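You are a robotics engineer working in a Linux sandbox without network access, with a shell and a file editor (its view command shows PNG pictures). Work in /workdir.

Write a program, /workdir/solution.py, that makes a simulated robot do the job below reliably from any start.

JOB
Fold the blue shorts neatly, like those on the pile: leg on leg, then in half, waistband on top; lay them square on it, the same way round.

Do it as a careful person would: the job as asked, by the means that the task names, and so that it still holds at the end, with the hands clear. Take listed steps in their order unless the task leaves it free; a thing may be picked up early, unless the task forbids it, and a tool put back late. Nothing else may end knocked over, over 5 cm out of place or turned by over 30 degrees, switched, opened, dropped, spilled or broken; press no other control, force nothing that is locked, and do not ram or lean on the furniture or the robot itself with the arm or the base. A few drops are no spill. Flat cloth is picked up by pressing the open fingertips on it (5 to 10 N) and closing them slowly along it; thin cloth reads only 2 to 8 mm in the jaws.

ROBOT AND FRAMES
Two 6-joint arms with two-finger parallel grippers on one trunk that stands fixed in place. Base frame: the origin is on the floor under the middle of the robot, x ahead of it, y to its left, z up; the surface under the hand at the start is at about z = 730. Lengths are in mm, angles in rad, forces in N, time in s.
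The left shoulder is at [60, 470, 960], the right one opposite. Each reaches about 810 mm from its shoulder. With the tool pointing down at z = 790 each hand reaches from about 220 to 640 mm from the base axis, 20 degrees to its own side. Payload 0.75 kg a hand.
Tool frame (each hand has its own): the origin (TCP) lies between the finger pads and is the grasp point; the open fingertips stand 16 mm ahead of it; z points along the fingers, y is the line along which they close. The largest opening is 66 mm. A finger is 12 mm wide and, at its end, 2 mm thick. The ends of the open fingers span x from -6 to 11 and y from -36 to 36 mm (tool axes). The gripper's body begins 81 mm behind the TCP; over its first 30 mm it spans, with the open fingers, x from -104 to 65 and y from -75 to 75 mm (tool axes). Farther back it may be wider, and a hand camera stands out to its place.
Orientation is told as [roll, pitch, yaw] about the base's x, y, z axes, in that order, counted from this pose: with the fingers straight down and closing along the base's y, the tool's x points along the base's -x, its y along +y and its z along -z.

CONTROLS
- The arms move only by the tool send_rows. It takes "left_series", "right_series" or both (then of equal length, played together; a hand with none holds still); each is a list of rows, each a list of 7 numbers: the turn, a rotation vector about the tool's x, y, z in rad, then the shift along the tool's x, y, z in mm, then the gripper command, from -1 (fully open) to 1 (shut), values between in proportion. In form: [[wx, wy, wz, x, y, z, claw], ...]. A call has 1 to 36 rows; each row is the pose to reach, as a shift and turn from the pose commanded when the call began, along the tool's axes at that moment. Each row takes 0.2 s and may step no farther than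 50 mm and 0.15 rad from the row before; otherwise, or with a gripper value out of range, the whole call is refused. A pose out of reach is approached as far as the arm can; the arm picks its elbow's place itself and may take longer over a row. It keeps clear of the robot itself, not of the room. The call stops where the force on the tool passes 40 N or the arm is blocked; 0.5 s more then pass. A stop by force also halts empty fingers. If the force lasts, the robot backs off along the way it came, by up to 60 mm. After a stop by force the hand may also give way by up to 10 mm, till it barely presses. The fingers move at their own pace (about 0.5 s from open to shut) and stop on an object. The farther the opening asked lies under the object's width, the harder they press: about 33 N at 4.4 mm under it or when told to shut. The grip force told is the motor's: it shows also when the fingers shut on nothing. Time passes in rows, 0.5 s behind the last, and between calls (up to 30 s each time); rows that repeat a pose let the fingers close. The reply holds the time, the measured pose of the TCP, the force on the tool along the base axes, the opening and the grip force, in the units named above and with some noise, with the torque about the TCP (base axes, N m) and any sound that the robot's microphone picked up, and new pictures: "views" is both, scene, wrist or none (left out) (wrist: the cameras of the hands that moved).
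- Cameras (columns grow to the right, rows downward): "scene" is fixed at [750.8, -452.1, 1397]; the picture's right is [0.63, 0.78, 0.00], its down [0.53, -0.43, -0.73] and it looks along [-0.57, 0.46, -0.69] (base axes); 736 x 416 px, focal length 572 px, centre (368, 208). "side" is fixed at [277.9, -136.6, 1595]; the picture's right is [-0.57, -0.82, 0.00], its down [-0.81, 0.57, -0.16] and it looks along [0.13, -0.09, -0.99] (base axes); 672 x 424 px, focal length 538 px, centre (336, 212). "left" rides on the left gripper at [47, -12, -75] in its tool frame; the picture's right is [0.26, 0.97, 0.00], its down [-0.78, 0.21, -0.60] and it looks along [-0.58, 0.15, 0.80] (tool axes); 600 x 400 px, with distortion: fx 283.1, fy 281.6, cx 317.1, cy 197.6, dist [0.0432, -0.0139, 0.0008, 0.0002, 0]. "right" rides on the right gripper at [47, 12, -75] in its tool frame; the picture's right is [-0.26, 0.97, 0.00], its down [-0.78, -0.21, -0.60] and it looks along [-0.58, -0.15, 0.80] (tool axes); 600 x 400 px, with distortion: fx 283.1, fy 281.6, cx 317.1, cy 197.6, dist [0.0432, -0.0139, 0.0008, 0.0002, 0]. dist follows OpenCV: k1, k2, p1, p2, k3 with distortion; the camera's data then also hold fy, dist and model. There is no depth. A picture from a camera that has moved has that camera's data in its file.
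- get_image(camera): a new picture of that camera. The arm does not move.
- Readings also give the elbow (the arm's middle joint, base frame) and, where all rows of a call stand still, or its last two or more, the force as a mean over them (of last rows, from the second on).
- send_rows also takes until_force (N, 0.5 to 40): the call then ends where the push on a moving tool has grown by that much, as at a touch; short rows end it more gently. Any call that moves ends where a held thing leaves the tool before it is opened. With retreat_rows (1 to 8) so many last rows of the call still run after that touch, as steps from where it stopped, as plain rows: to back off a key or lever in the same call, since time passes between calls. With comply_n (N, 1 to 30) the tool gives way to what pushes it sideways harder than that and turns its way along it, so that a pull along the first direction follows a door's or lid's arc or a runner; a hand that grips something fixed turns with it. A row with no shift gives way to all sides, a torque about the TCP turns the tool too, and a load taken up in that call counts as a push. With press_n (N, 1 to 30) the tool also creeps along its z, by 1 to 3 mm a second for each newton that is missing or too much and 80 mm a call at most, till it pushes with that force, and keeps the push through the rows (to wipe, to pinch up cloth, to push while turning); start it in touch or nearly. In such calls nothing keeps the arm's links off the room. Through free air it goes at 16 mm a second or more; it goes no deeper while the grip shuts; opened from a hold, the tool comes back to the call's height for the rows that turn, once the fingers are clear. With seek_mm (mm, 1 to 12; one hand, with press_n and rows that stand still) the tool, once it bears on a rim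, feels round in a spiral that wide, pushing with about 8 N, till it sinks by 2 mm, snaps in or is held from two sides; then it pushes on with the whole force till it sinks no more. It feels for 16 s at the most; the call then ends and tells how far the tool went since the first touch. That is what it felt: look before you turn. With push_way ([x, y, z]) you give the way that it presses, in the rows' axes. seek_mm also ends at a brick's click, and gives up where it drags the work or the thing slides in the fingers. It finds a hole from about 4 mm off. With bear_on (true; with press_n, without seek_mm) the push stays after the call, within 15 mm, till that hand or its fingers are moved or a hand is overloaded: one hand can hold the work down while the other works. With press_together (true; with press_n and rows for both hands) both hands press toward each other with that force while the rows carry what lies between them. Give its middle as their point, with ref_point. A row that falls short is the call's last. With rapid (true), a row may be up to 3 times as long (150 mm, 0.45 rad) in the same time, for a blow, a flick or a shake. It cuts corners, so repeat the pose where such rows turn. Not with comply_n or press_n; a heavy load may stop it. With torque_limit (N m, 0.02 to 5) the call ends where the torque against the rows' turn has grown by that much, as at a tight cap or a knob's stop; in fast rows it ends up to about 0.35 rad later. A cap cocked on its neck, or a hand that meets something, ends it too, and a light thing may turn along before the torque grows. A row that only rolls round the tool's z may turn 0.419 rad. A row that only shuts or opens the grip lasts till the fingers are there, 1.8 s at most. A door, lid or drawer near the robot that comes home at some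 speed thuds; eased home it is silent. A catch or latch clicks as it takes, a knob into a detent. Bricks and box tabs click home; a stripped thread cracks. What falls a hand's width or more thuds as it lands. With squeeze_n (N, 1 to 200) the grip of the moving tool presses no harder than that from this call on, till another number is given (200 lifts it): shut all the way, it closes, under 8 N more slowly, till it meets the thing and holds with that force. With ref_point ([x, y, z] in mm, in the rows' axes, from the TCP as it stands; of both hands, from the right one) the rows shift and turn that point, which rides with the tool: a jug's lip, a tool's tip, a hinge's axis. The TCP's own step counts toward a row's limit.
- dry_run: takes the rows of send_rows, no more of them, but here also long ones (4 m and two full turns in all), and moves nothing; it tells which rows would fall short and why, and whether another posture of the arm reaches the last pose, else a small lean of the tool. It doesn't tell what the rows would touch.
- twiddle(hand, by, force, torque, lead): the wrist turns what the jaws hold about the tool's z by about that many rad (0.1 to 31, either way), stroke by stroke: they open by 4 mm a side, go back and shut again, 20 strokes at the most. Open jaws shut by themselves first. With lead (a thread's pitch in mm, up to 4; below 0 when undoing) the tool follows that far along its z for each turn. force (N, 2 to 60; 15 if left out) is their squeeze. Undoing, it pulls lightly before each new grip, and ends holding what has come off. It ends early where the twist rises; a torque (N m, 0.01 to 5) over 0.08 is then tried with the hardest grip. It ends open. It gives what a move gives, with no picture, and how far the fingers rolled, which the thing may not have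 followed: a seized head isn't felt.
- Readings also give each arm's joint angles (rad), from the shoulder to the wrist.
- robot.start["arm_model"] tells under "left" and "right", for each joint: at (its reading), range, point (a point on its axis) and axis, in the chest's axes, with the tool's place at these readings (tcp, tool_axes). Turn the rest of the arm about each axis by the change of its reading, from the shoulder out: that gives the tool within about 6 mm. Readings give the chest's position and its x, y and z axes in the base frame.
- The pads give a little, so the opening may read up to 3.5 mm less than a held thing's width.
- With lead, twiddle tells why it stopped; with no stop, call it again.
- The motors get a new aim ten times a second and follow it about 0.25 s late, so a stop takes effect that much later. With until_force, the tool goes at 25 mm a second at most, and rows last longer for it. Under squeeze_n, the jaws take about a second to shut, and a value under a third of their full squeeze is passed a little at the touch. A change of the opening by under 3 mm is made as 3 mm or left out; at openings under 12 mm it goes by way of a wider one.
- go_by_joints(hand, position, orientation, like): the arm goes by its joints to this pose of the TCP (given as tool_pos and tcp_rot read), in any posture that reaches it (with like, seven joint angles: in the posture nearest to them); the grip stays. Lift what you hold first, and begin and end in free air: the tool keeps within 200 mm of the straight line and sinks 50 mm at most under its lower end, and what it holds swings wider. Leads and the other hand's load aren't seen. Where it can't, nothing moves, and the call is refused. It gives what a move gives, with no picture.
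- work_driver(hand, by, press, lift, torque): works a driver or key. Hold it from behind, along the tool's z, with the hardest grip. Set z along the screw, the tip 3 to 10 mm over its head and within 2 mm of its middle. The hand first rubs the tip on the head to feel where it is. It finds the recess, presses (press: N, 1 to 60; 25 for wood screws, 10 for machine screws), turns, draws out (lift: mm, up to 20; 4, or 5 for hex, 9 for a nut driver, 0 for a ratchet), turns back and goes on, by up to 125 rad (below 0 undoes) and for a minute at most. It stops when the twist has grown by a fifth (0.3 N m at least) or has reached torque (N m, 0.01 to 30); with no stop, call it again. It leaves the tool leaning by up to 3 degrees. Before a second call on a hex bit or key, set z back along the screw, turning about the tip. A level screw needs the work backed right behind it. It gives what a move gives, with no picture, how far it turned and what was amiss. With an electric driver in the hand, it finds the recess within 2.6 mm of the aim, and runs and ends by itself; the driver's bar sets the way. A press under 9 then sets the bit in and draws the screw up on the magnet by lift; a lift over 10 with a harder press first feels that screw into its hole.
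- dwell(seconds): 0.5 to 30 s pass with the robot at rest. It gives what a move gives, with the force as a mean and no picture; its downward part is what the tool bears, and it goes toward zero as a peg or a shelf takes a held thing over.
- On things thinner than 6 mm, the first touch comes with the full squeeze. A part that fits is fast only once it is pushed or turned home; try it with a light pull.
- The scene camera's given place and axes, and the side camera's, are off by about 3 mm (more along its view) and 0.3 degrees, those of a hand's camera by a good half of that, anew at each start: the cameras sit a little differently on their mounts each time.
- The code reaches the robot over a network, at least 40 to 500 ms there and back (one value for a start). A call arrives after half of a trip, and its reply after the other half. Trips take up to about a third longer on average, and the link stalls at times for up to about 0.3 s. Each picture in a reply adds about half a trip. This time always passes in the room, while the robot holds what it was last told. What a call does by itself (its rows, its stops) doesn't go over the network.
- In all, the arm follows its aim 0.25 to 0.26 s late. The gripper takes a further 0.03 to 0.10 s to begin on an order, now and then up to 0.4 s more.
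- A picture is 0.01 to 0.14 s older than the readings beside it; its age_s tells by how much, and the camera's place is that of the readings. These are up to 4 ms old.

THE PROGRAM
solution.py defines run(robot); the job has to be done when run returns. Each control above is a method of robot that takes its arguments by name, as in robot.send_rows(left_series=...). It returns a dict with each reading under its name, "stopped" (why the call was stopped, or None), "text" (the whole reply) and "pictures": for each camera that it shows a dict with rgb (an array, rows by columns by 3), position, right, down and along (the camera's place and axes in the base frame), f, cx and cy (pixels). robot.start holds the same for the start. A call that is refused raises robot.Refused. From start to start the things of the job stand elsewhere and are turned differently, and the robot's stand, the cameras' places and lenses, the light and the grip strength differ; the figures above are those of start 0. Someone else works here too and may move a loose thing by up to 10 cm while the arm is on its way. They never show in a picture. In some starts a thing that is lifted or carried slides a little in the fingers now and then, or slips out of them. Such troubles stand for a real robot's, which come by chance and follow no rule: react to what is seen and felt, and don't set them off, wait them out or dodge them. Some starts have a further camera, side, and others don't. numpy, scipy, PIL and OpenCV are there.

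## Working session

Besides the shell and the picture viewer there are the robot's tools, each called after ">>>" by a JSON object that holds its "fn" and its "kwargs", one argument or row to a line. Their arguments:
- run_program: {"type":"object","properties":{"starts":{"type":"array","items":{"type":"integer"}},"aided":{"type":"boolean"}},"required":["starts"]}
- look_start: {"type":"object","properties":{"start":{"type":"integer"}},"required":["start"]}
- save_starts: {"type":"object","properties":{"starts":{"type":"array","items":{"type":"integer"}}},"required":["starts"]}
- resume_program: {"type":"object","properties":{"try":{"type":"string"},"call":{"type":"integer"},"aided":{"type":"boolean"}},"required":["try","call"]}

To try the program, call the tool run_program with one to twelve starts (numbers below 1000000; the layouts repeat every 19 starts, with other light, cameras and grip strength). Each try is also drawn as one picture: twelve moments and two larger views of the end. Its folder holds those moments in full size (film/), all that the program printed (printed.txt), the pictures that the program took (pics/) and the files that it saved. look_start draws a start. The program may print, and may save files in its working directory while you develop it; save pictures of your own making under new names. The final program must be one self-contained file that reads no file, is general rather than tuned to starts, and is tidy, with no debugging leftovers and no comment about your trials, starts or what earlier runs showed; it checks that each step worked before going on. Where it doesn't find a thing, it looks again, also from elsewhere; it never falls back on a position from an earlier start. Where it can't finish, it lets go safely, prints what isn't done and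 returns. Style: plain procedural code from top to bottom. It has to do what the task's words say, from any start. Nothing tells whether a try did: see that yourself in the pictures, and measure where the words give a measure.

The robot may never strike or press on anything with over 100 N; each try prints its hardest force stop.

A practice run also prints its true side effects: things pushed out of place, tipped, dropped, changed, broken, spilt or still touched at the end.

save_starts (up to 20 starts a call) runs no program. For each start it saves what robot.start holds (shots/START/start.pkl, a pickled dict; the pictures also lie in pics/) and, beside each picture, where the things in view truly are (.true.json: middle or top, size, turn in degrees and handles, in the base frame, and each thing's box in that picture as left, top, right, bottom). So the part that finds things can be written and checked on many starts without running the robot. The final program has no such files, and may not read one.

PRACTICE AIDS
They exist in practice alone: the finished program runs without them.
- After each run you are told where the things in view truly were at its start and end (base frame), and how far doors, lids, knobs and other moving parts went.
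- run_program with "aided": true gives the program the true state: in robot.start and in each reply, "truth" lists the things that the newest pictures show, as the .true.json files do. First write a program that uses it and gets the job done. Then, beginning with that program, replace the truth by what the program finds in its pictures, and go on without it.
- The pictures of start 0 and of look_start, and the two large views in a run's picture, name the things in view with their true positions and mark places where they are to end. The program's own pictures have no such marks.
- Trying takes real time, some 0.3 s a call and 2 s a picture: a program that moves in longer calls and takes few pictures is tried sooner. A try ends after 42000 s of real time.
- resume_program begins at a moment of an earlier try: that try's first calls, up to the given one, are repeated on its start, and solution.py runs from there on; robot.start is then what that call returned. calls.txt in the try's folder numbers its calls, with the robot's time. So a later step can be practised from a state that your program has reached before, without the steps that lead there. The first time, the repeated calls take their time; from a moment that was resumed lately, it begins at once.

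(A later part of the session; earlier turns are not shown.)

```bash
cd /workdir; ls; ls dev; wc -l dev/*.py; cat dev/core.py
```

```text
dev
pics
runs
shots
solution.py
start0
build.py
col.py
core.py
dbg.py
e1.py
e10.py
e11.py
e12.py
e2.py
e3.py
e4.py
e5.py
e6.py
e7.py
e8.py
e9.py
f1.py
f2.py
f3.py
f4.py
f5.py
f6.py
fem.py
fem2.py
fem3.py
fem4.py
fem5.py
fem6.py
fem7.py
fem8.py
fem9.py
lay.py
lib0.py
lib1.py
mock.py
motion.py
ortho.py
outl.pkl
sheet.py
t1.py
t2.py
t3.py
t4.py
t5.py
t6.py
vis0.py
     4 dev/build.py
    18 dev/col.py
   250 dev/core.py
    36 dev/dbg.py
    13 dev/e1.py
    18 dev/e10.py
    19 dev/e11.py
    25 dev/e12.py
    52 dev/e2.py
    41 dev/e3.py
    20 dev/e4.py
    14 dev/e5.py
    10 dev/e6.py
    32 dev/e7.py
    18 dev/e8.py
    20 dev/e9.py
    76 dev/f1.py
   128 dev/f2.py
   112 dev/f3.py
   110 dev/f4.py
   140 dev/f5.py
   156 dev/f6.py
    40 dev/fem.py
    16 dev/fem2.py
    34 dev/fem3.py
    28 dev/fem4.py
    22 dev/fem5.py
    34 dev/fem6.py
    25 dev/fem7.py
    17 dev/fem8.py
    13 dev/fem9.py
    11 dev/lay.py
   129 dev/lib0.py
   137 dev/lib1.py
    44 dev/mock.py
   178 dev/motion.py
    27 dev/ortho.py
    10 dev/sheet.py
    16 dev/t1.py
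    22 dev/t2.py
    45 dev/t3.py
    20 dev/t4.py
     9 dev/t5.py
    27 dev/t6.py
    41 dev/vis0.py
  2257 total
import cv2
import numpy as np
from scipy.optimize import least_squares
from scipy.spatial.transform import Rotation

LEFT, RIGHT = "left", "right"
HANDS = (LEFT, RIGHT)
SHOULDER = {LEFT: np.array([60.0, 470.0, 960.0]), RIGHT: np.array([60.0, -470.0, 960.0])}
FINGERS_DOWN = np.diag([-1.0, 1.0, -1.0])
TIP = 16.0
TABLE = 730.0
PILE_TOP = TABLE + 32

# Outlines are given as (u, n): u runs from the hems to the waist, n to the left of the centre seam.
SIDE = np.array([(187, 0), (183, 8), (172, 15), (150, 19), (0, 35), (0, 318), (165, 303), (177, 298), (188, 287), (210, 286),
                 (250, 279), (300, 265), (350, 246), (400, 223), (440, 198), (483, 198), (478, 160), (478, 0)], float)
SPREAD = np.vstack([SIDE, SIDE[-2:0:-1] * [1, -1]])
HALVED = SIDE[::-1] * [1, -1]
FOLDED = np.array([(2, -9), (280, -4), (279, -201), (240, -202), (204, -222), (204, -297), (191, -298), (191, -311), (60, -301), (3, -286)], float)

MAP_X, MAP_Y, CELL = (100.0, 900.0), (-950.0, 600.0), 5.0
ARM_DOUBT = np.r_[[0.03] * 6, [0.003] * 3, [0.003] * 3, [1.5] * 3]
MOUNT_DOUBT = np.r_[[0.005] * 3, [3.0] * 3]

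state = {}


class Failed(Exception):
    """A step could not be done."""


# ---------------------------------------------------------------- geometry

def unit(angle):
    return np.array([np.cos(angle), np.sin(angle)])


def axes(angle):
    return np.array([unit(angle), unit(angle + np.pi / 2)])


def world(pose, points):
    return pose[:2] + np.asarray(points, float) @ axes(pose[2])


def local(pose, points):
    return (np.asarray(points, float) - pose[:2]) @ axes(pose[2]).T


def at_height(point, z):
    return np.array([point[0], point[1], z], float)


def turn(vector):
    return Rotation.from_rotvec(vector).as_matrix()


def turn_vector(matrix):
    return Rotation.from_matrix(matrix).as_rotvec()


def outside(outline, points):
    """Signed distance of the points from a clockwise outline, positive outside."""
    edge = np.roll(outline, -1, 0) - outline
    offset = points[:, None] - outline
    rest = offset - np.clip((offset * edge).sum(2) / (edge * edge).sum(1), 0, 1)[..., None] * edge
    distance = np.hypot(rest[..., 0], rest[..., 1]).min(1)
    with np.errstate(divide="ignore", invalid="ignore"):
        share = offset[..., 1] / edge[:, 1]
        crossed = (share >= 0) & (share < 1) & (offset[..., 0] < share * edge[:, 0])
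    return np.where(crossed.sum(1) % 2, -distance, distance)


# ---------------------------------------------------------------- where the hands truly are

def reading(hand, reply):
    rotation = Rotation.from_euler("xyz", reply[hand + "_tcp_rot"]).as_matrix() @ FINGERS_DOWN
    return np.array(reply[hand + "_tool_pos"]) + TIP * rotation[:, 2], rotation


def error_twists(hand, reply, point):
    """Turn and shift at a point on the hand for each unit of joint offset, joint sag and camera mount error."""
    model = state["model"][hand]
    rotation, shift, joints = np.eye(3), np.zeros(3), []
    for place, axis, was, now in zip(model["point"], model["axis"], model["at"], reply[hand + "_joint angles"]):
        place, axis = rotation @ place + shift, rotation @ axis
        if axis.any():
            joints.append((place + reply["chest position"], axis))
            step = turn(axis * (now - was))
            rotation, shift = step @ rotation, step @ (shift - place) + place
    places, ways = np.array(joints).transpose(1, 0, 2)
    offsets = np.c_[ways, np.cross(ways, point - places)]
    tip, tool = reading(hand, reply)
    weights = [(8, (places[1] + places[2]) / 2), (4, places[2]), (7, (places[2] + places[4]) / 2), (10, tip - 120 * tool[:, 2])]
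    sag = [offsets[joint] * sum(np.cross(place - places[joint], [0, 0, -weight / 1000]) @ ways[joint] for weight, place in weights[first:])
           for joint, first in ((1, 0), (2, 2), (4, 3))]
    return np.vstack([offsets, sag, np.kron(np.eye(2), tool.T)])


def where(hand):
    """The true place of the fingertips and the tool's true axes."""
    tip, tool = reading(hand, state["reply"])
    twist = state["error"][hand][:9] @ error_twists(hand, state["reply"], tip)[:9]
    return tip + twist[3:], turn(twist[:3]) @ tool


# ---------------------------------------------------------------- pictures

def chroma(rgb):
    """Blueness, greenness and brightness of each pixel."""
    log = np.log(cv2.GaussianBlur(rgb.astype(np.float32), (0, 0), 0.9) + 4)
    return log[..., 2] - log[..., 0], log[..., 1] - (log[..., 0] + log[..., 2]) / 2, np.exp(log.max(2))


def colour_cast(pictures):
    """The camera's cast: the shift that brings its commonest hues onto denim blue, wood and grey."""
    blueness, greenness, bright = np.hstack([np.array(chroma(picture["rgb"])).reshape(3, -1) for picture in pictures])
    hues, shifts = np.arange(-1.5, 1.5, 0.02), np.arange(-0.45, 0.46, 0.02)
    counts = np.sqrt(np.convolve(np.histogram(blueness[bright > 50], len(hues), (-1.51, 1.49))[0], np.hanning(11), "same"))
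    shift = shifts[np.argmax(sum(share * np.interp(shifts + hue, hues, counts) for hue, share in ((0.5, 1), (-0.71, 1), (-0.02, 0.5))))]
    blue = (np.abs(blueness - shift - 0.5) < 0.15) & (bright > 50)
    return shift, np.median(greenness[blue]) + 0.03 if blue.sum() > 500 else 0.0


def near(mask, radius):
    solid = cv2.morphologyEx(mask.astype(np.uint8), cv2.MORPH_OPEN, np.ones((3, 3), np.uint8))
    return cv2.dilate(solid, cv2.getStructuringElement(cv2.MORPH_ELLIPSE, (2 * radius + 1,) * 2)) > 0


def crossings(field, allowed):
    """Sub-pixel places where the field changes its sign."""
    found = []
    for down, right in ((1, 0), (0, 1)):
        here, there = field[:-1, :-1], field[down:field.shape[0] - 1 + down, right:field.shape[1] - 1 + right]
        rows, columns = np.nonzero((here * there < 0) & allowed[:-1, :-1])
        share = here[rows, columns] / (here[rows, columns] - there[rows, columns])
        found.append(np.c_[columns + share * right, rows + share * down])
    return np.vstack(found)


def make_view(camera, reply):
    """A picture sorted into blue, red and wood, with the sight lines to the edges of the blue and of the red."""
    picture = reply["pictures"][camera]
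    blueness, greenness, bright = chroma(picture["rgb"])
    blueness, greenness = blueness - state["cast"][camera][0], greenness - state["cast"][camera][1]
    blue = (blueness > 0.22) & (np.abs(greenness) < 0.13) & (bright > 25)
    wood = (blueness < -0.4) & (greenness > -0.08) & (greenness < 0.2) & (bright > 40)
    red = (blueness < -0.35) & (greenness < -0.19) & (bright > 35)
    view = {"camera": camera, "blue": blue, "red": red, "wood": wood, "bright": bright, "origin": np.array(picture["position"], float),
            "axes": np.array([picture["right"], picture["down"], picture["along"]], float),
            "lens": np.array([[picture["f"], 0, picture["cx"]], [0, picture.get("fy", picture["f"]), picture["cy"]], [0, 0, 1]], float),
            "distortion": np.array(picture.get("dist", np.zeros(5)), float), "lines": {}}
    view["twists"] = error_twists(camera, reply, view["origin"]) if camera in HANDS else np.eye(6)
    edges = {"blue": crossings(blueness + 0.08, near(blue, 4) & near(wood | red, 4)), "red": crossings(greenness + 0.17, near(red, 4) & ~near(blue, 4))}
    for colour, pixels in edges.items():
        pixels = pixels[::1 + len(pixels) // 400]
        flat = cv2.undistortPoints(pixels[:, None], view["lens"], view["distortion"])[:, 0] if len(pixels) else pixels
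        view["lines"][colour] = np.c_[flat, np.ones(len(flat))]
    return view


def camera_pose(view, error=None):
    twist = (state["error"][view["camera"]] if error is None else error) @ view["twists"]
    return view["origin"] + twist[3:], view["axes"] @ turn(twist[:3]).T


def on_plane(view, lines, z, error=None):
    """Where sight lines meet the level z, and how many millimetres a pixel spans there."""
    origin, frame = camera_pose(view, error)
    ways = lines @ frame
    length = (z - origin[2]) / np.minimum(ways[:, 2], -1e-3)
    return origin[:2] + length[:, None] * ways[:, :2], length * np.linalg.norm(ways, axis=1) / view["lens"][0, 0]


def sample(view, image, points, z):
    """What an image of this view shows at points on the level z; 0 outside the picture."""
    origin, frame = camera_pose(view)
    seen = (points - origin[:2]) @ frame[:, :2].T + (z - origin[2]) * frame[:, 2]
    flat = seen[..., :2] / np.maximum(seen[..., 2:], 1e-3)
    radius = np.minimum((flat ** 2).sum(-1, keepdims=True), 3)
    pixels = flat * (1 + view["distortion"][0] * radius + view["distortion"][1] * radius ** 2) * np.diag(view["lens"])[:2] + view["lens"][:2, 2]
    return cv2.remap(image.astype(np.float32), np.clip(pixels, -9, 9999).astype(np.float32), None, cv2.INTER_LINEAR)


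def evidence(views, colour, points, z):
    """From 1 where the views show the colour to -1 where they show what lies under it; 0 where nothing is seen."""
    total = 0
    for view in views:
        under = view["wood"] | view["red"] if colour == "blue" else view["wood"]
        total = total + sample(view, view[colour] * 1.0 - under, points, z)
    return np.clip(total, -1, 1)


def grid(xs, ys):
    return np.stack(np.meshgrid(xs, ys, indexing="ij"), -1)


def search(views, colour, outline, z, angles):
    """The rough pose at which the outline best encloses the colour."""
    seen = evidence(views, colour, grid(np.arange(MAP_X[0] - 150, MAP_X[1] + 150, CELL), np.arange(*MAP_Y, CELL)), z).astype(np.float32)
    best = (-np.inf, None)
    for angle in angles:
        corners = outline @ axes(angle)
        low = corners.min(0) - 30
        inner = np.zeros(((corners.max(0) + 30 - low) / CELL).astype(int), np.uint8)
        cv2.fillPoly(inner, [np.round((corners - low)[:, ::-1] / CELL).astype(np.int32)], 1)
        scores = cv2.matchTemplate(seen, 2 * inner.astype(np.float32) - cv2.dilate(inner, np.ones((11, 11), np.uint8)), cv2.TM_CCORR) / inner.sum()
        cell = np.unravel_index(scores.argmax(), scores.shape)
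        if scores[cell] > best[0]:
            best = (scores[cell], np.r_[[MAP_X[0] - 150, MAP_Y[0]] + CELL * np.array(cell) - low, angle])
    return best[1] if best[0] > 0.5 else None


def edge_points(views, colour, z):
    return np.vstack([points[span < 3.5] for points, span in (on_plane(view, view["lines"][colour], z) for view in views)])


def refine(points, outline, pose, part=None, gates=(25, 12)):
    """The pose that lays the outline on the edge points; part picks those that count by their (u, n)."""
    for gate in gates:
        inside = local(pose, points)
        chosen = points[(np.abs(outside(outline, inside)) < gate) & (part(*inside.T) if part else True)]
        if len(chosen) < 40:
            return None
        pose = least_squares(lambda p: outside(outline, local(p, chosen)), pose, loss="cauchy", f_scale=gate / 4, x_scale=[1, 1, 0.004]).x
    return pose


def calibrate(views, pose):
    """Fits the errors of all cameras and joints, and the pose of the spread shorts, to the shorts' edges."""
    cameras = sorted({view["camera"] for view in views})
    doubts = [ARM_DOUBT if camera in HANDS else MOUNT_DOUBT for camera in cameras]
    cuts = np.cumsum([len(doubt) for doubt in doubts])

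    def unpack(x):
        *parts, shift = np.split(x, cuts)
        return {camera: part * doubt for camera, part, doubt in zip(cameras, parts, doubts)}, pose + shift * [5, 5, 0.02]

    def misfit(x, chosen):
        errors, shorts = unpack(x)
        found = [on_plane(view, lines, TABLE + 3, errors[view["camera"]]) for view, lines in zip(views, chosen)]
        return [(outside(SPREAD, local(shorts, points)), span) for points, span in found]

    x = np.zeros(cuts[-1] + 3)
    every = [view["lines"]["blue"][::1 + len(view["lines"]["blue"]) // 100] for view in views]
    for gate, weight in ((70, 0.1), (12, 0.3)):
        chosen = [lines[(np.abs(miss) < gate) & (span < 3.5)] for lines, (miss, span) in zip(every, misfit(x, every))]
        x = least_squares(lambda y: np.concatenate([weight * miss / (span + 0.5) for miss, span in misfit(y, chosen)] + [y[:-3]]), x, loss="soft_l1", max_nfev=25).x
    errors, shorts = unpack(x)
    return errors, shorts, np.median(np.abs(np.concatenate([miss for miss, _ in misfit(x, every)])))
```

```bash
cd /workdir; cat dev/motion.py; cat dev/dbg.py
```

```text
# ---------------------------------------------------------------- moving

def pointing(yaw, tilt=0.0, toward=0.0):
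    """Tool axes with the fingers closing across the direction yaw, and tilted from straight down towards a direction."""
    return turn(tilt * at_height(unit(toward - np.pi / 2), 0)) @ turn([0, 0, yaw]) @ FINGERS_DOWN


def bearing(hand, point):
    return np.arctan2(point[1] - SHOULDER[hand][1], point[0] - SHOULDER[hand][0])


def spare_reach(hand, tip, tool):
    wrist = tip - 216 * tool[:, 2] - SHOULDER[hand]
    out, up = np.hypot(wrist[0], wrist[1]), wrist[2]
    if np.arctan2(up, out) > 0.152:
        return 604 - np.hypot(out, up)
    return 300 - np.hypot(max(out - 302.4, 0), up - 46.3)


def leaning(hand, tip, yaw, level=False, least=0.0):
    """The most upright tool that reaches the point and clears the robot; with level, both fingertips stay at one height."""
    toward, tilts = bearing(hand, tip), np.arange(least, 0.8 if level else 1.25, 0.01)
    if tip[0] < 255 and tip[2] < 880 and not (level and abs(np.sin(yaw)) > 0.8):
        toward, tilts = np.pi, np.array([min((255 - tip[0]) / 105, 0.6)])
    if level:
        square = yaw if np.cos(toward - yaw) > 0 else yaw + np.pi
        towards = square + np.array([0, 0.15, 0.3, 0.5]) * np.arcsin(np.sin(toward - square))
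    else:
        towards = [toward]
    tools = [pointing(yaw, tilt, way) for way in towards for tilt in tilts]
    return tools[np.argmax([min(spare_reach(hand, tip, tool), 14) for tool in tools])]


def take_bearings(hand):
    """Starts the hand's plan afresh from where it stands."""
    (tip, tool), (true_tip, true_tool) = reading(hand, state["reply"]), where(hand)
    state["aim"][hand] = (tip, tool)
    state["plan"][hand] = (true_tip, true_tool, state["plan"][hand][2])
    state["trim"][hand] = (tip - true_tip, tool @ true_tool.T)


def play(robot, paths, views=None, **options):
    """Runs rows of (fingertip place, tool axes, opening) for each hand."""
    count = max(len(path) for path in paths.values())
    paths = {hand: path + path[-1:] * (count - len(path)) for hand, path in paths.items()}
    for first in range(0, count, 36):
        series = {}
        for hand, path in paths.items():
            (tip0, tool0), (shift, rotation) = state["aim"][hand], state["trim"][hand]
            series[hand + "_series"] = []
            for row in path[first:first + 36]:
                tip, tool = row[0] + shift, rotation @ row[1]
                step = tool0.T @ (tip - TIP * tool[:, 2] - tip0 + TIP * tool0[:, 2])
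                series[hand + "_series"].append(np.r_[turn_vector(tool0.T @ tool), step, np.clip(1 - row[2] / 33, -1, 1)].tolist())
                state["aim"][hand], state["plan"][hand] = (tip, tool), row
        if views and first + 36 >= count:
            series["views"] = views
        reply = state["reply"] = robot.send_rows(**series, **options)
        note(list(paths))
        if reply["stopped"] or "out of reach" in reply["text"]:
            for hand in paths:
                take_bearings(hand)
            raise Failed("a move ended early: " + (reply["stopped"] or "out of reach"))


def move(robot, ways, step=45.0, hold=0, **options):
    """Leads the hands together through their waypoints; None in a waypoint keeps that part as it is."""
    paths = {hand: [state["plan"][hand]] for hand in ways}
    for index in range(max(len(way) for way in ways.values())):
        legs = {}
        for hand, way in ways.items():
            start = paths[hand][-1]
            goal = [old if new is None else new for old, new in zip(start, (*way[min(index, len(way) - 1)], None, None))]
            legs[hand] = (start, goal[0] - start[0], turn_vector(goal[1] @ start[1].T), goal[2] - start[2])
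        count = int(np.ceil(max(max(np.linalg.norm(shift) / step, np.linalg.norm(spin) / 0.14, 1) for _, shift, spin, _ in legs.values())))
        for hand, (start, shift, spin, widen) in legs.items():
            paths[hand] += [(start[0] + share * shift, turn(share * spin) @ start[1], start[2] + share * widen) for share in np.arange(1, count + 1) / count]
    return play(robot, {hand: path[1:] + path[-1:] * hold for hand, path in paths.items()}, **options)


def settle(robot, hands, tolerance=2.5, views=None):
    """Trims the commands until the hands truly stand where they were sent."""
    for attempt in range(2):
        off = False
        for hand in hands:
            (tip, tool), (goal_tip, goal_tool, _), (shift, rotation) = where(hand), state["plan"][hand], state["trim"][hand]
            miss, twist = goal_tip - tip, turn_vector(goal_tool @ tool.T)
            off |= np.hypot(miss[0], miss[1]) > tolerance or abs(miss[2]) > 2.5 * tolerance or np.linalg.norm(twist) > 0.006 * tolerance
            state["trim"][hand] = (shift + np.clip(miss * [0.9, 0.9, 0.7], -20, 20), turn(np.clip(twist, -0.07, 0.07)) @ rotation) if off else (shift, rotation)
        if not off and (attempt or not views):
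            return
        play(robot, {hand: [state["plan"][hand]] * 2 for hand in hands}, views=views)


def carry(robot, ways, step=35.0, least=0.0, **options):
    """Moves through waypoints of (fingertip place, yaw), leaning the tools no more than their reach needs."""
    return move(robot, {hand: [(tip, leaning(hand, tip, yaw, least=least)) for tip, yaw in way] for hand, way in ways.items()}, step, **options)


def hover(robot, grips, z, height=18.0, least=0.0, views=None):
    """Brings the open hands over their grips of (place, yaw, opening, dip). The finger on the side that dip points to stands that much lower."""
    ways = {}
    for hand, (place, yaw, opening, dip) in grips.items():
        tool = turn(np.cross([0, 0, 1], at_height(dip, 0)) / opening) @ leaning(hand, at_height(place, z), yaw, True, least)
        ways[hand] = [(at_height(place, z + height) - 45 * tool[:, 2], tool, opening), (at_height(place, z + height),)]
    move(robot, ways, hold=1)
    settle(robot, list(grips), views=views)


def resync(hands):
    for hand in hands:
        tip, tool, opening = state["plan"][hand]
        sunk = at_height((0, 0), where(hand)[0][2] - 5 - tip[2])
        state["aim"][hand] = (state["aim"][hand][0] + sunk, state["aim"][hand][1])
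        state["plan"][hand] = (tip + sunk, tool, opening)


def touch(robot, hands, z, force, views=None):
    """Sets the open fingertips on the cloth under them."""
    move(robot, {hand: [(at_height(state["plan"][hand][0], z + 4),)] for hand in hands})
    play(robot, {hand: [state["plan"][hand]] * 3 for hand in hands}, views, press_n=force)


def pinch(robot, hands, z, force, views=None):
    """Presses the open fingertips on the cloth under the hands and shuts them."""
    touch(robot, hands, z, force, views)
    play(robot, {hand: [(*state["plan"][hand][:2], 0.0)] for hand in hands}, views, press_n=force)
    resync(hands)


def release(robot, hands, opening=30.0, views=None):
    """Opens the fingers while they rise."""
    plans = {hand: state["plan"][hand] for hand in hands}
    play(robot, {hand: [(tip + [0, 0, up], tool, opening) for up in (2, 4, 6, 20, 50, 85)] for hand, (tip, tool, _) in plans.items()}, views=views)


# ---------------------------------------------------------------- looking

def fixed_shots(robot):
    return [(camera, robot.get_image(camera=camera)) for camera in state["cameras"] if camera not in HANDS]


def hand_shots(robot, posts):
    """Takes the open hands to posts of (fingertip place, yaw, tilt) and has each take a picture."""
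    move(robot, {hand: [(np.array(tip, float), pointing(yaw, tilt, bearing(hand, tip)), 66.0)] for hand, (tip, yaw, tilt) in posts.items()}, hold=2, views="wrist")
    return [(hand, state["reply"]) for hand in posts if hand in state["reply"].get("pictures", {})]


def both(tip, yaw, tilt):
    """A post for the left hand, and its mirror image for the right."""
    return {LEFT: (tip, yaw, tilt), RIGHT: ((tip[0], -tip[1], tip[2]), -yaw, tilt)}


def begin(robot):
    start = robot.start
    state.update(reply=start, model=start["arm_model"], cameras=list(start["pictures"]), aim={}, trim={}, plan={hand: (None, None, 66.0) for hand in HANDS})
    state["error"] = {camera: np.zeros(len(ARM_DOUBT if camera in HANDS else MOUNT_DOUBT)) for camera in state["cameras"]}
    for hand in HANDS:
        take_bearings(hand)


def survey(robot):
    """Looks the table over from several sides, calibrates the arms and cameras, and finds the spread shorts and the pile."""
    shots = []
    for post in (((340, 190, 980), -0.3, 0.0), ((560, 230, 980), -2.0, 0.3), ((430, 250, 1100), -1.2, 0.0), ((290, 430, 1100), -0.6, -0.2)):
        shots += hand_shots(robot, both(*post))
    shots += fixed_shots(robot)
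    state["cast"] = {camera: colour_cast([reply["pictures"][camera] for name, reply in shots if name == camera]) for camera in state["cameras"]}
    views = [make_view(*shot) for shot in shots]
    shorts = search(views, "blue", SPREAD, TABLE + 3, np.arange(-0.6, 0.61, 0.04))
    state["error"], shorts, misfit = calibrate(views, shorts)
    for hand in HANDS:
        take_bearings(hand)
    pile = refine(edge_points(views, "red", 749), FOLDED, search(views, "red", FOLDED, 749, np.arange(-0.6, 0.61, 0.04)))
    P("survey", shorts * [1, 1, 57.3], misfit, "pile", world(pile, [139, -158.5]), pile[2] * 57.3)
    return shorts, pile


import time, pickle, sys
DBG = {"n": 0, "t0": time.time()}
np.set_printoptions(suppress=True, precision=1, linewidth=200)
def P(*a):
    with open("log.txt", "a") as f: print(*a, file=f)
def note(hands):
    r = state["reply"]; DBG["n"] += 1
    tag = [f for f in (sys._getframe(k).f_code.co_name for k in (2, 3, 4)) if f not in ("move", "carry")][0]
    s = f"[{DBG['n']}] {tag} t={r['t']:.1f} real={time.time()-DBG['t0']:.0f}" + (f" STOP={r['stopped']}" if r["stopped"] else "")
    for h in hands:
        p, R = where(h); c = state["plan"][h]
        s += f" | {h[0]} {p.round().astype(int)} d={(p-c[0]).round().astype(int)} tilt={np.degrees(np.arccos(-R[2,2])):.0f} roll={np.degrees(R[2,1]):.1f} Fz={r[h+'_force'][2]} w={r[h+'_grip_width']}/{r[h+'_gripper_force']:.0f}"
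    for t in (r.get("truth") or []):
        if t.get("name") == "blue shorts":
            k = f"{np.array(t['own_corners']).astype(int).tolist()} neck {np.array(t['neck']).astype(int)} top {t['top_z']}"
            if k != DBG.get("T"): s += "\n      T " + k
            DBG["T"] = k
    ex = " | ".join(l for l in r["text"].split("\n") if not l.startswith(("left_", "right_", "chest", "t:")) and "joints allow" not in l)
    if ex: s += "\n      TEXT " + ex[:400]
    P(s)
def snap(robot, cam="side"):
    DBG["n"] += 1; return robot.get_image(camera=cam)
def truth():
    return np.array([t for t in state['reply']['truth'] if t['name'] == 'blue shorts'][0]['own_corners'])[:, :2]
def keep(name, **k):
    P("KEEP", name, "after call", DBG["n"])
    pickle.dump(({a: b for a, b in state.items() if a != "reply"}, k, DBG["n"]), open(name + ".pkl", "wb"))
def restore(robot, blob):
    s, k, DBG["n"] = pickle.loads(blob); state.update(s); state["reply"] = robot.start; return k
_fs = fixed_shots
def fixed_shots(robot):
    r = _fs(robot); DBG["n"] += len(r); return r
KEY = {KEYS}
def which(robot): return KEY.get(tuple(round(v) for v in robot.start["left_tool_pos"]), -1)
```

```bash
cd /workdir; cat dev/f6.py; cat dev/e11.py; cat dev/e12.py; cat dev/build.py
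```

```text
def look(robot, *posts):
    shots = [shot for post in posts for shot in hand_shots(robot, post)]
    return [make_view(*shot) for shot in shots + fixed_shots(robot)]


def placed(spot, place, angle):
    return np.r_[np.array(place, float) - np.array(spot, float) @ axes(angle), angle]


def edge_grip(pose, spot, outward, yaw, opening=44.0, dip=2.0, beside=9.0):
    """spot lies on the edge; the outer finger lands beside it."""
    way = unit(pose[2] + outward)
    return world(pose, spot) - (opening / 2 - beside) * way, pose[2] + yaw, opening, dip * way


CORNERS = np.array([(0, 317), (0, -317), (480, -197), (480, 197)], float)
def true_pose(use=(0, 2, 3), tag=""):
    c = truth(); use = list(use); a, b = CORNERS[use] - CORNERS[use].mean(0), c[use] - c[use].mean(0)
    angle = np.arctan2((a[:, 0] * b[:, 1] - a[:, 1] * b[:, 0]).sum(), (a * b).sum())
    pose = np.r_[c[use].mean(0) - CORNERS[use].mean(0) @ axes(angle), angle]
    P("POSE", tag, world(pose, (240, 0)), round(np.degrees(angle), 1), "rest", (local(pose, c) - CORNERS).round().tolist())
    return pose
def report(tag, pose):
    P("SEEN", tag, pose * [1, 1, 57.3], "corners", local(pose, truth()).round().tolist())


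def find(views, outline, z, guess):
    found = search(views, "blue", outline, z, guess[2] + np.arange(-0.4, 0.41, 0.04))
    found = None if found is None else refine(edge_points(views, "blue", z), outline, found)
    if found is None:
        raise Failed("lost")
    return found


def swing(start, end, count):
    """Poses on the way from one pose to another, turning about the one point that stays in place."""
    angle = end[2] - start[2]
    pivot = np.linalg.solve(np.eye(2) - axes(angle).T, end[:2] - start[:2] @ axes(angle))
    return [np.r_[pivot + (start[:2] - pivot) @ axes(angle * share), start[2] + angle * share] for share in np.linspace(0, 1, count)]


def slide(robot, poses, spots, z, force=5, stretch=6.0):
    """Presses both hands on the cloth and slides it through the poses."""
    yaws = {}
    for hand in HANDS:
        farthest = max(poses, key=lambda pose: np.linalg.norm(world(pose, spots[hand]) - SHOULDER[hand][:2]))
        yaws[hand] = bearing(hand, world(farthest, spots[hand])) - farthest[2]
        spots[hand] = spots[hand] - max(np.linalg.norm(world(farthest, spots[hand]) - SHOULDER[hand][:2]) - 705, 0) * unit(yaws[hand])
    hover(robot, {hand: (world(poses[0], spots[hand]), poses[0][2] + yaws[hand], 50.0, np.zeros(2)) for hand in HANDS}, z)
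    touch(robot, HANDS, z, force)
    ways = {hand: [] for hand in HANDS}
    for index, pose in enumerate(poses[1:]):
        for hand, other in (HANDS, HANDS[::-1]):
            apart = np.subtract(spots[hand], spots[other])
            tip = at_height(world(pose, spots[hand] + apart / np.linalg.norm(apart) * stretch / 2 * min(1, (index + 1) / 3)), z + 4)
            ways[hand].append((tip, leaning(hand, tip, pose[2] + yaws[hand], True)))
    move(robot, ways, 30, press_n=force)
    resync(HANDS)
    release(robot, HANDS, 50.0)


def turn_spread(robot, shorts, pile, V):
    pile_edge, room = world(pile, FOLDED)[:, 1].max(), shorts[1] + 165
    for (x, y, angle), left, right in V["strokes"]:
        goal = placed((240, 0), (x, min(y, room)), np.radians(angle))
        goal[1] += max(pile_edge + 25 - world(goal, SPREAD)[:, 1].min(), 0)
        poses = swing(shorts, goal, 9)
        for pose in poses[2:]:
            pose[1] += max(pile_edge + 12 - world(pose, SPREAD)[:, 1].min(), 0)
        slide(robot, poses, {LEFT: left, RIGHT: right}, TABLE + 2, stretch=V["stretch"])
        shorts = find(look(robot, both((440, 280, 1020), -1.0, 0.1)), SPREAD, TABLE + 3, goal)
        P("goal", goal * [1, 1, 57.3]); report("turned", shorts)
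    return shorts


def fold_over(robot, shorts, V):
    yaws = {LEFT: -np.pi, RIGHT: 0.0}
    hover(robot, {RIGHT: edge_grip(shorts, (28, 315), np.pi / 2, yaws[RIGHT], 44.0, 2.0 if world(shorts, (28, 302))[0] > 250 else -3.0), LEFT: edge_grip(shorts, (458, 198), np.pi / 2, yaws[LEFT])}, TABLE + 2)
    pinch(robot, HANDS, TABLE + 2, 7, views="wrist")

    def go(pose, *stations, hold=1, views=None):
        carry(robot, {RIGHT: [(at_height(world(pose, (28 - V["taut"], s[0])), TABLE + s[1]), pose[2] + yaws[RIGHT]) for s in stations],
                      LEFT: [(at_height(world(pose, (458 + V["taut"], s[2])), TABLE + s[3]), pose[2] + yaws[LEFT]) for s in stations]}, 35, hold=hold, views=views)

    goal = shorts + [425 - world(shorts, (20, 0))[0], 0, 0]
    go(goal, (175, 130, 75, 70), (175, 255, 92, 150), hold=2, views="both"); snap(robot)
    if min(state["reply"][hand + "_grip_width"] for hand in HANDS) < 1:
        raise Failed("missed")
    go(true_pose((1, 2), "bottom"), (0, 290, 0, 175), (-120, 255, -70, 150), (-220, 160, -130, 100), hold=2, views="both"); snap(robot)
    pose = true_pose((1, 2), "bottom")
    go(pose, (-270, 75, -160, 55), (-V["land"], 18, 120 - V["land"], 18)); settle(robot, HANDS, 4)
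    release(robot, HANDS, 30)
    halved = find(look(robot, both((420, 280, 1020), -1.0, 0.1)), HALVED, TABLE + 4, pose)
    report("halved", halved)
    return halved


def turn_halved(robot, halved, V):
    start, middle = world(halved, (225, -135)), (225, -135)
    poses = [placed(middle, start + share * ([480, 0] - start), halved[2] + share * (np.radians(V["back"]) - halved[2])) for share in np.linspace(0, 1, 10)]
    slide(robot, poses, {LEFT: V["spots"][0], RIGHT: V["spots"][1]}, TABLE + 5, V["press"], V["stretch"])
    halved = find(look(robot, both((400, 260, 1020), -0.8, 0.1)), HALVED, TABLE + 4, poses[-1])
    report("turned back", halved)
    return halved


def fold_half(robot, halved, pile, V):
    yaws = {LEFT: -np.pi / 2 * V["along"][0], RIGHT: np.pi / 2 * V["along"][1]}
    grips = {LEFT: edge_grip(halved, (V["line"], 0), np.pi / 2, 0, V["wide"], V["dip"], 11), RIGHT: edge_grip(halved, (V["line"], -287), -np.pi / 2, 0, V["wide"], V["dip"], 13)}
    for hand, n in ((LEFT, -V["inset"]), (RIGHT, -287 + V["inset"])):
        if yaws[hand]:
            grips[hand] = (world(halved, (V["line"], n)), halved[2] + yaws[hand], V["wide"], np.zeros(2))
    hover(robot, grips, TABLE + 5, 25)
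    for hands in V["order"]:
        pinch(robot, hands, TABLE + 5, V["force"], views="wrist")
    span = np.linalg.norm(where(LEFT)[0] - where(RIGHT)[0]) + V["spread"]; first = (where(LEFT)[0] + where(RIGHT)[0])[:2] / 2
    P("span", span)

    def go(*stations):
        carry(robot, {hand: [(at_height(middle + sign * span / 2 * unit(angle + np.pi / 2), TABLE + up), angle + yaws[hand]) for middle, angle, up in stations] for hand, sign in ((LEFT, 1), (RIGHT, -1))}, 35, hold=1, views="both"); snap(robot)

    way = pile[2]; near = world(pile, (0, -145))
    last = near + (max(world(pile, (278, 0))[1] + 215, -50) - near[1]) * unit(way + np.pi / 2) + 8 * unit(way)
    last[0] = max(last[0], 265 if V["lift"] else 245); top = last + 290 * unit(way)
    go((first, halved[2], 60), (first, halved[2], 240), *[(first + s * (top - first), halved[2] + s * (way - halved[2]), 320) for s in (0.3, 0.6, 1)])
    go((top - 15 * unit(way), way, 275), (top - 90 * unit(way), way, 205), (top - 190 * unit(way), way, 115))
    go((top - 260 * unit(way), way, 50), (last, way, 20))
    release(robot, HANDS, 44)
    packet = find(look(robot, {LEFT: ((350, 180, 1020), -0.8, 0.1), RIGHT: ((350, -330, 1020), 0.8, 0.1)}), FOLDED, TABLE + 8, np.r_[last, way])
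    report("packet", packet)
    return packet


def drag(robot, packet, pile, V):
    if V["lift"]:
        hover(robot, {RIGHT: edge_grip(packet, (2, -146), np.pi, np.pi / 2, 60.0, 8.0, 12)}, TABLE + 8, 35)
        pinch(robot, [RIGHT], TABLE + 8, 9, views="wrist")
        first, yaw = state["plan"][RIGHT][0][:2], pile[2] + np.pi / 2
        legs = [[(at_height(first + [60, 0], TABLE + 150), yaw), (at_height(first + [130, 0], TABLE + 350), yaw)],
                [(at_height(world(pile, (280, -152)), TABLE + 355), yaw)],
                [(at_height(world(pile, (u, -152)), PILE_TOP + up), yaw) for u, up in ((262, 270), (195, 205), (105, 115))],
                [(at_height(world(pile, (u, -152)), PILE_TOP + up), yaw) for u, up in ((45, 55), (18, 22))]]
    else:
        hover(robot, {RIGHT: edge_grip(packet, (V["spot"], -307), -np.pi / 2, 0, 46.0, 4.0, 11)}, TABLE + 5, 30)
        pinch(robot, [RIGHT], TABLE + 5, 8, views="wrist")
        first, end, yaw = state["plan"][RIGHT][0][:2], world(pile, (V["spot"], -293)), pile[2]
        far = np.linalg.norm(end - first); way = (end - first) / far; gap = far - 293
        legs = [[(at_height(first, TABLE + 40), yaw), (at_height(first + max(gap - 20, 10) * way, TABLE + V["high"]), yaw)],
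                [(at_height(end - 170 * way, TABLE + V["high"]), yaw)], [(at_height(end - 60 * way, PILE_TOP + 45), yaw), (at_height(end, PILE_TOP + 16), yaw)]]
    for leg in legs:
        carry(robot, {RIGHT: leg}, 35, hold=1, views="both"); snap(robot)
    settle(robot, [RIGHT], 4); release(robot, [RIGHT], 44)
    views = look(robot, {RIGHT: ((max(pile[0] + 60, 320), pile[1] - 100, 1080), 0.0, 0.0), LEFT: ((350, -20, 1050), -1.3, 0.5)})
    report("pile", pile); report("end", find(views, FOLDED, PILE_TOP + 8, pile))


TWO = [((615, 105, 44), (410, 105), (140, -185)), ((577, -40, 93), (140, 255), (112, -120))]
BASE = dict(strokes=TWO, stretch=6, taut=3, land=294, back=30, spots=((360, -105), (95, -175)), press=5, line=205, along=(0, 0), inset=22, wide=56.0, dip=4.0, order=[HANDS], force=8, spread=6, lift=False, spot=116, high=110)
VARIANTS = {0: dict(along=(1, 1)), 4: dict(along=(1, 1), wide=44.0, inset=14, lift=True, press=8), 3: dict(wide=66.0, high=80, back=15, spots=((400, -50), (100, -100))),
            15: dict(spread=12, high=140, stretch=12), 8: dict(along=(0, 1), taut=8, lift=True, back=45, press=3), 14: dict(along=(1, 1), wide=66.0, force=12, spread=0, taut=0, back=15)}


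def run(robot):
    k = which(robot); V = {**BASE, **VARIANTS[k]}; P(VARIANTS[k]); begin(robot)
    try:
        shorts, pile = survey(robot)
        turned = turn_spread(robot, shorts, pile, V); keep("turned", turned=turned, pile=pile)
        halved = fold_over(robot, turned, V); keep("halved", halved=halved, pile=pile)
        halved = turn_halved(robot, halved, V); keep("back", halved=halved, pile=pile)
        packet = fold_half(robot, halved, pile, V); keep("packet", packet=packet, pile=pile)
        drag(robot, packet, pile, V)
    except Failed as why:
        P("FAILED", why)


def things(tag):
    P(tag, [(t["name"], t.get("centre"), t.get("turn_deg", t.get("yaw"))) for t in state["reply"].get("truth", []) if "folded" in t["name"]])


def run(robot):
    k = which(robot); begin(robot)
    try:
        shorts, pile = survey(robot)
        if k in (15, 2):
            yaw = pile[2] + np.pi / 2
            start = world(pile, (130, -345))
            carry(robot, {RIGHT: [(at_height(start, 860), yaw)]}); move(robot, {RIGHT: [(at_height(start, TABLE + 8), None, 66.0)]}, hold=1); settle(robot, [RIGHT])
            for n in (-310, -290, -270):
                move(robot, {RIGHT: [(at_height(world(pile, (130, n)), TABLE + 8),)]}, 10, hold=2, views="both", until_force=15); things(n); P(state["reply"]["right_force"])
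        else:
            hover(robot, {RIGHT: (world(pile, (130, -150)), pile[2] + np.pi / 2, 66.0, np.zeros(2))}, PILE_TOP)
            touch(robot, [RIGHT], PILE_TOP, 8); touch(robot, [RIGHT], PILE_TOP, 8)
            move(robot, {RIGHT: [(at_height(world(pile, (130, -180)), PILE_TOP + 4),)]}, 10, hold=2, views="both", press_n=8); things("slid"); P(state["reply"]["right_force"])
            resync([RIGHT])
        release(robot, [RIGHT], 66.0)
        look(robot, {RIGHT: ((max(pile[0] + 60, 320), pile[1] - 100, 1080), 0.0, 0.0)})
    except Failed as why:
        P("FAILED", why)
import sys, pickle
K={tuple(round(v) for v in pickle.load(open(f'/workdir/shots/{i}/start.pkl','rb'))['left_tool_pos']):i for i in range(19)}
s=''.join(open(f).read() for f in sys.argv[1:]).replace('{KEYS}',repr(K))
open('/workdir/solution.py','w').write(s); compile(s,'s','exec')
```

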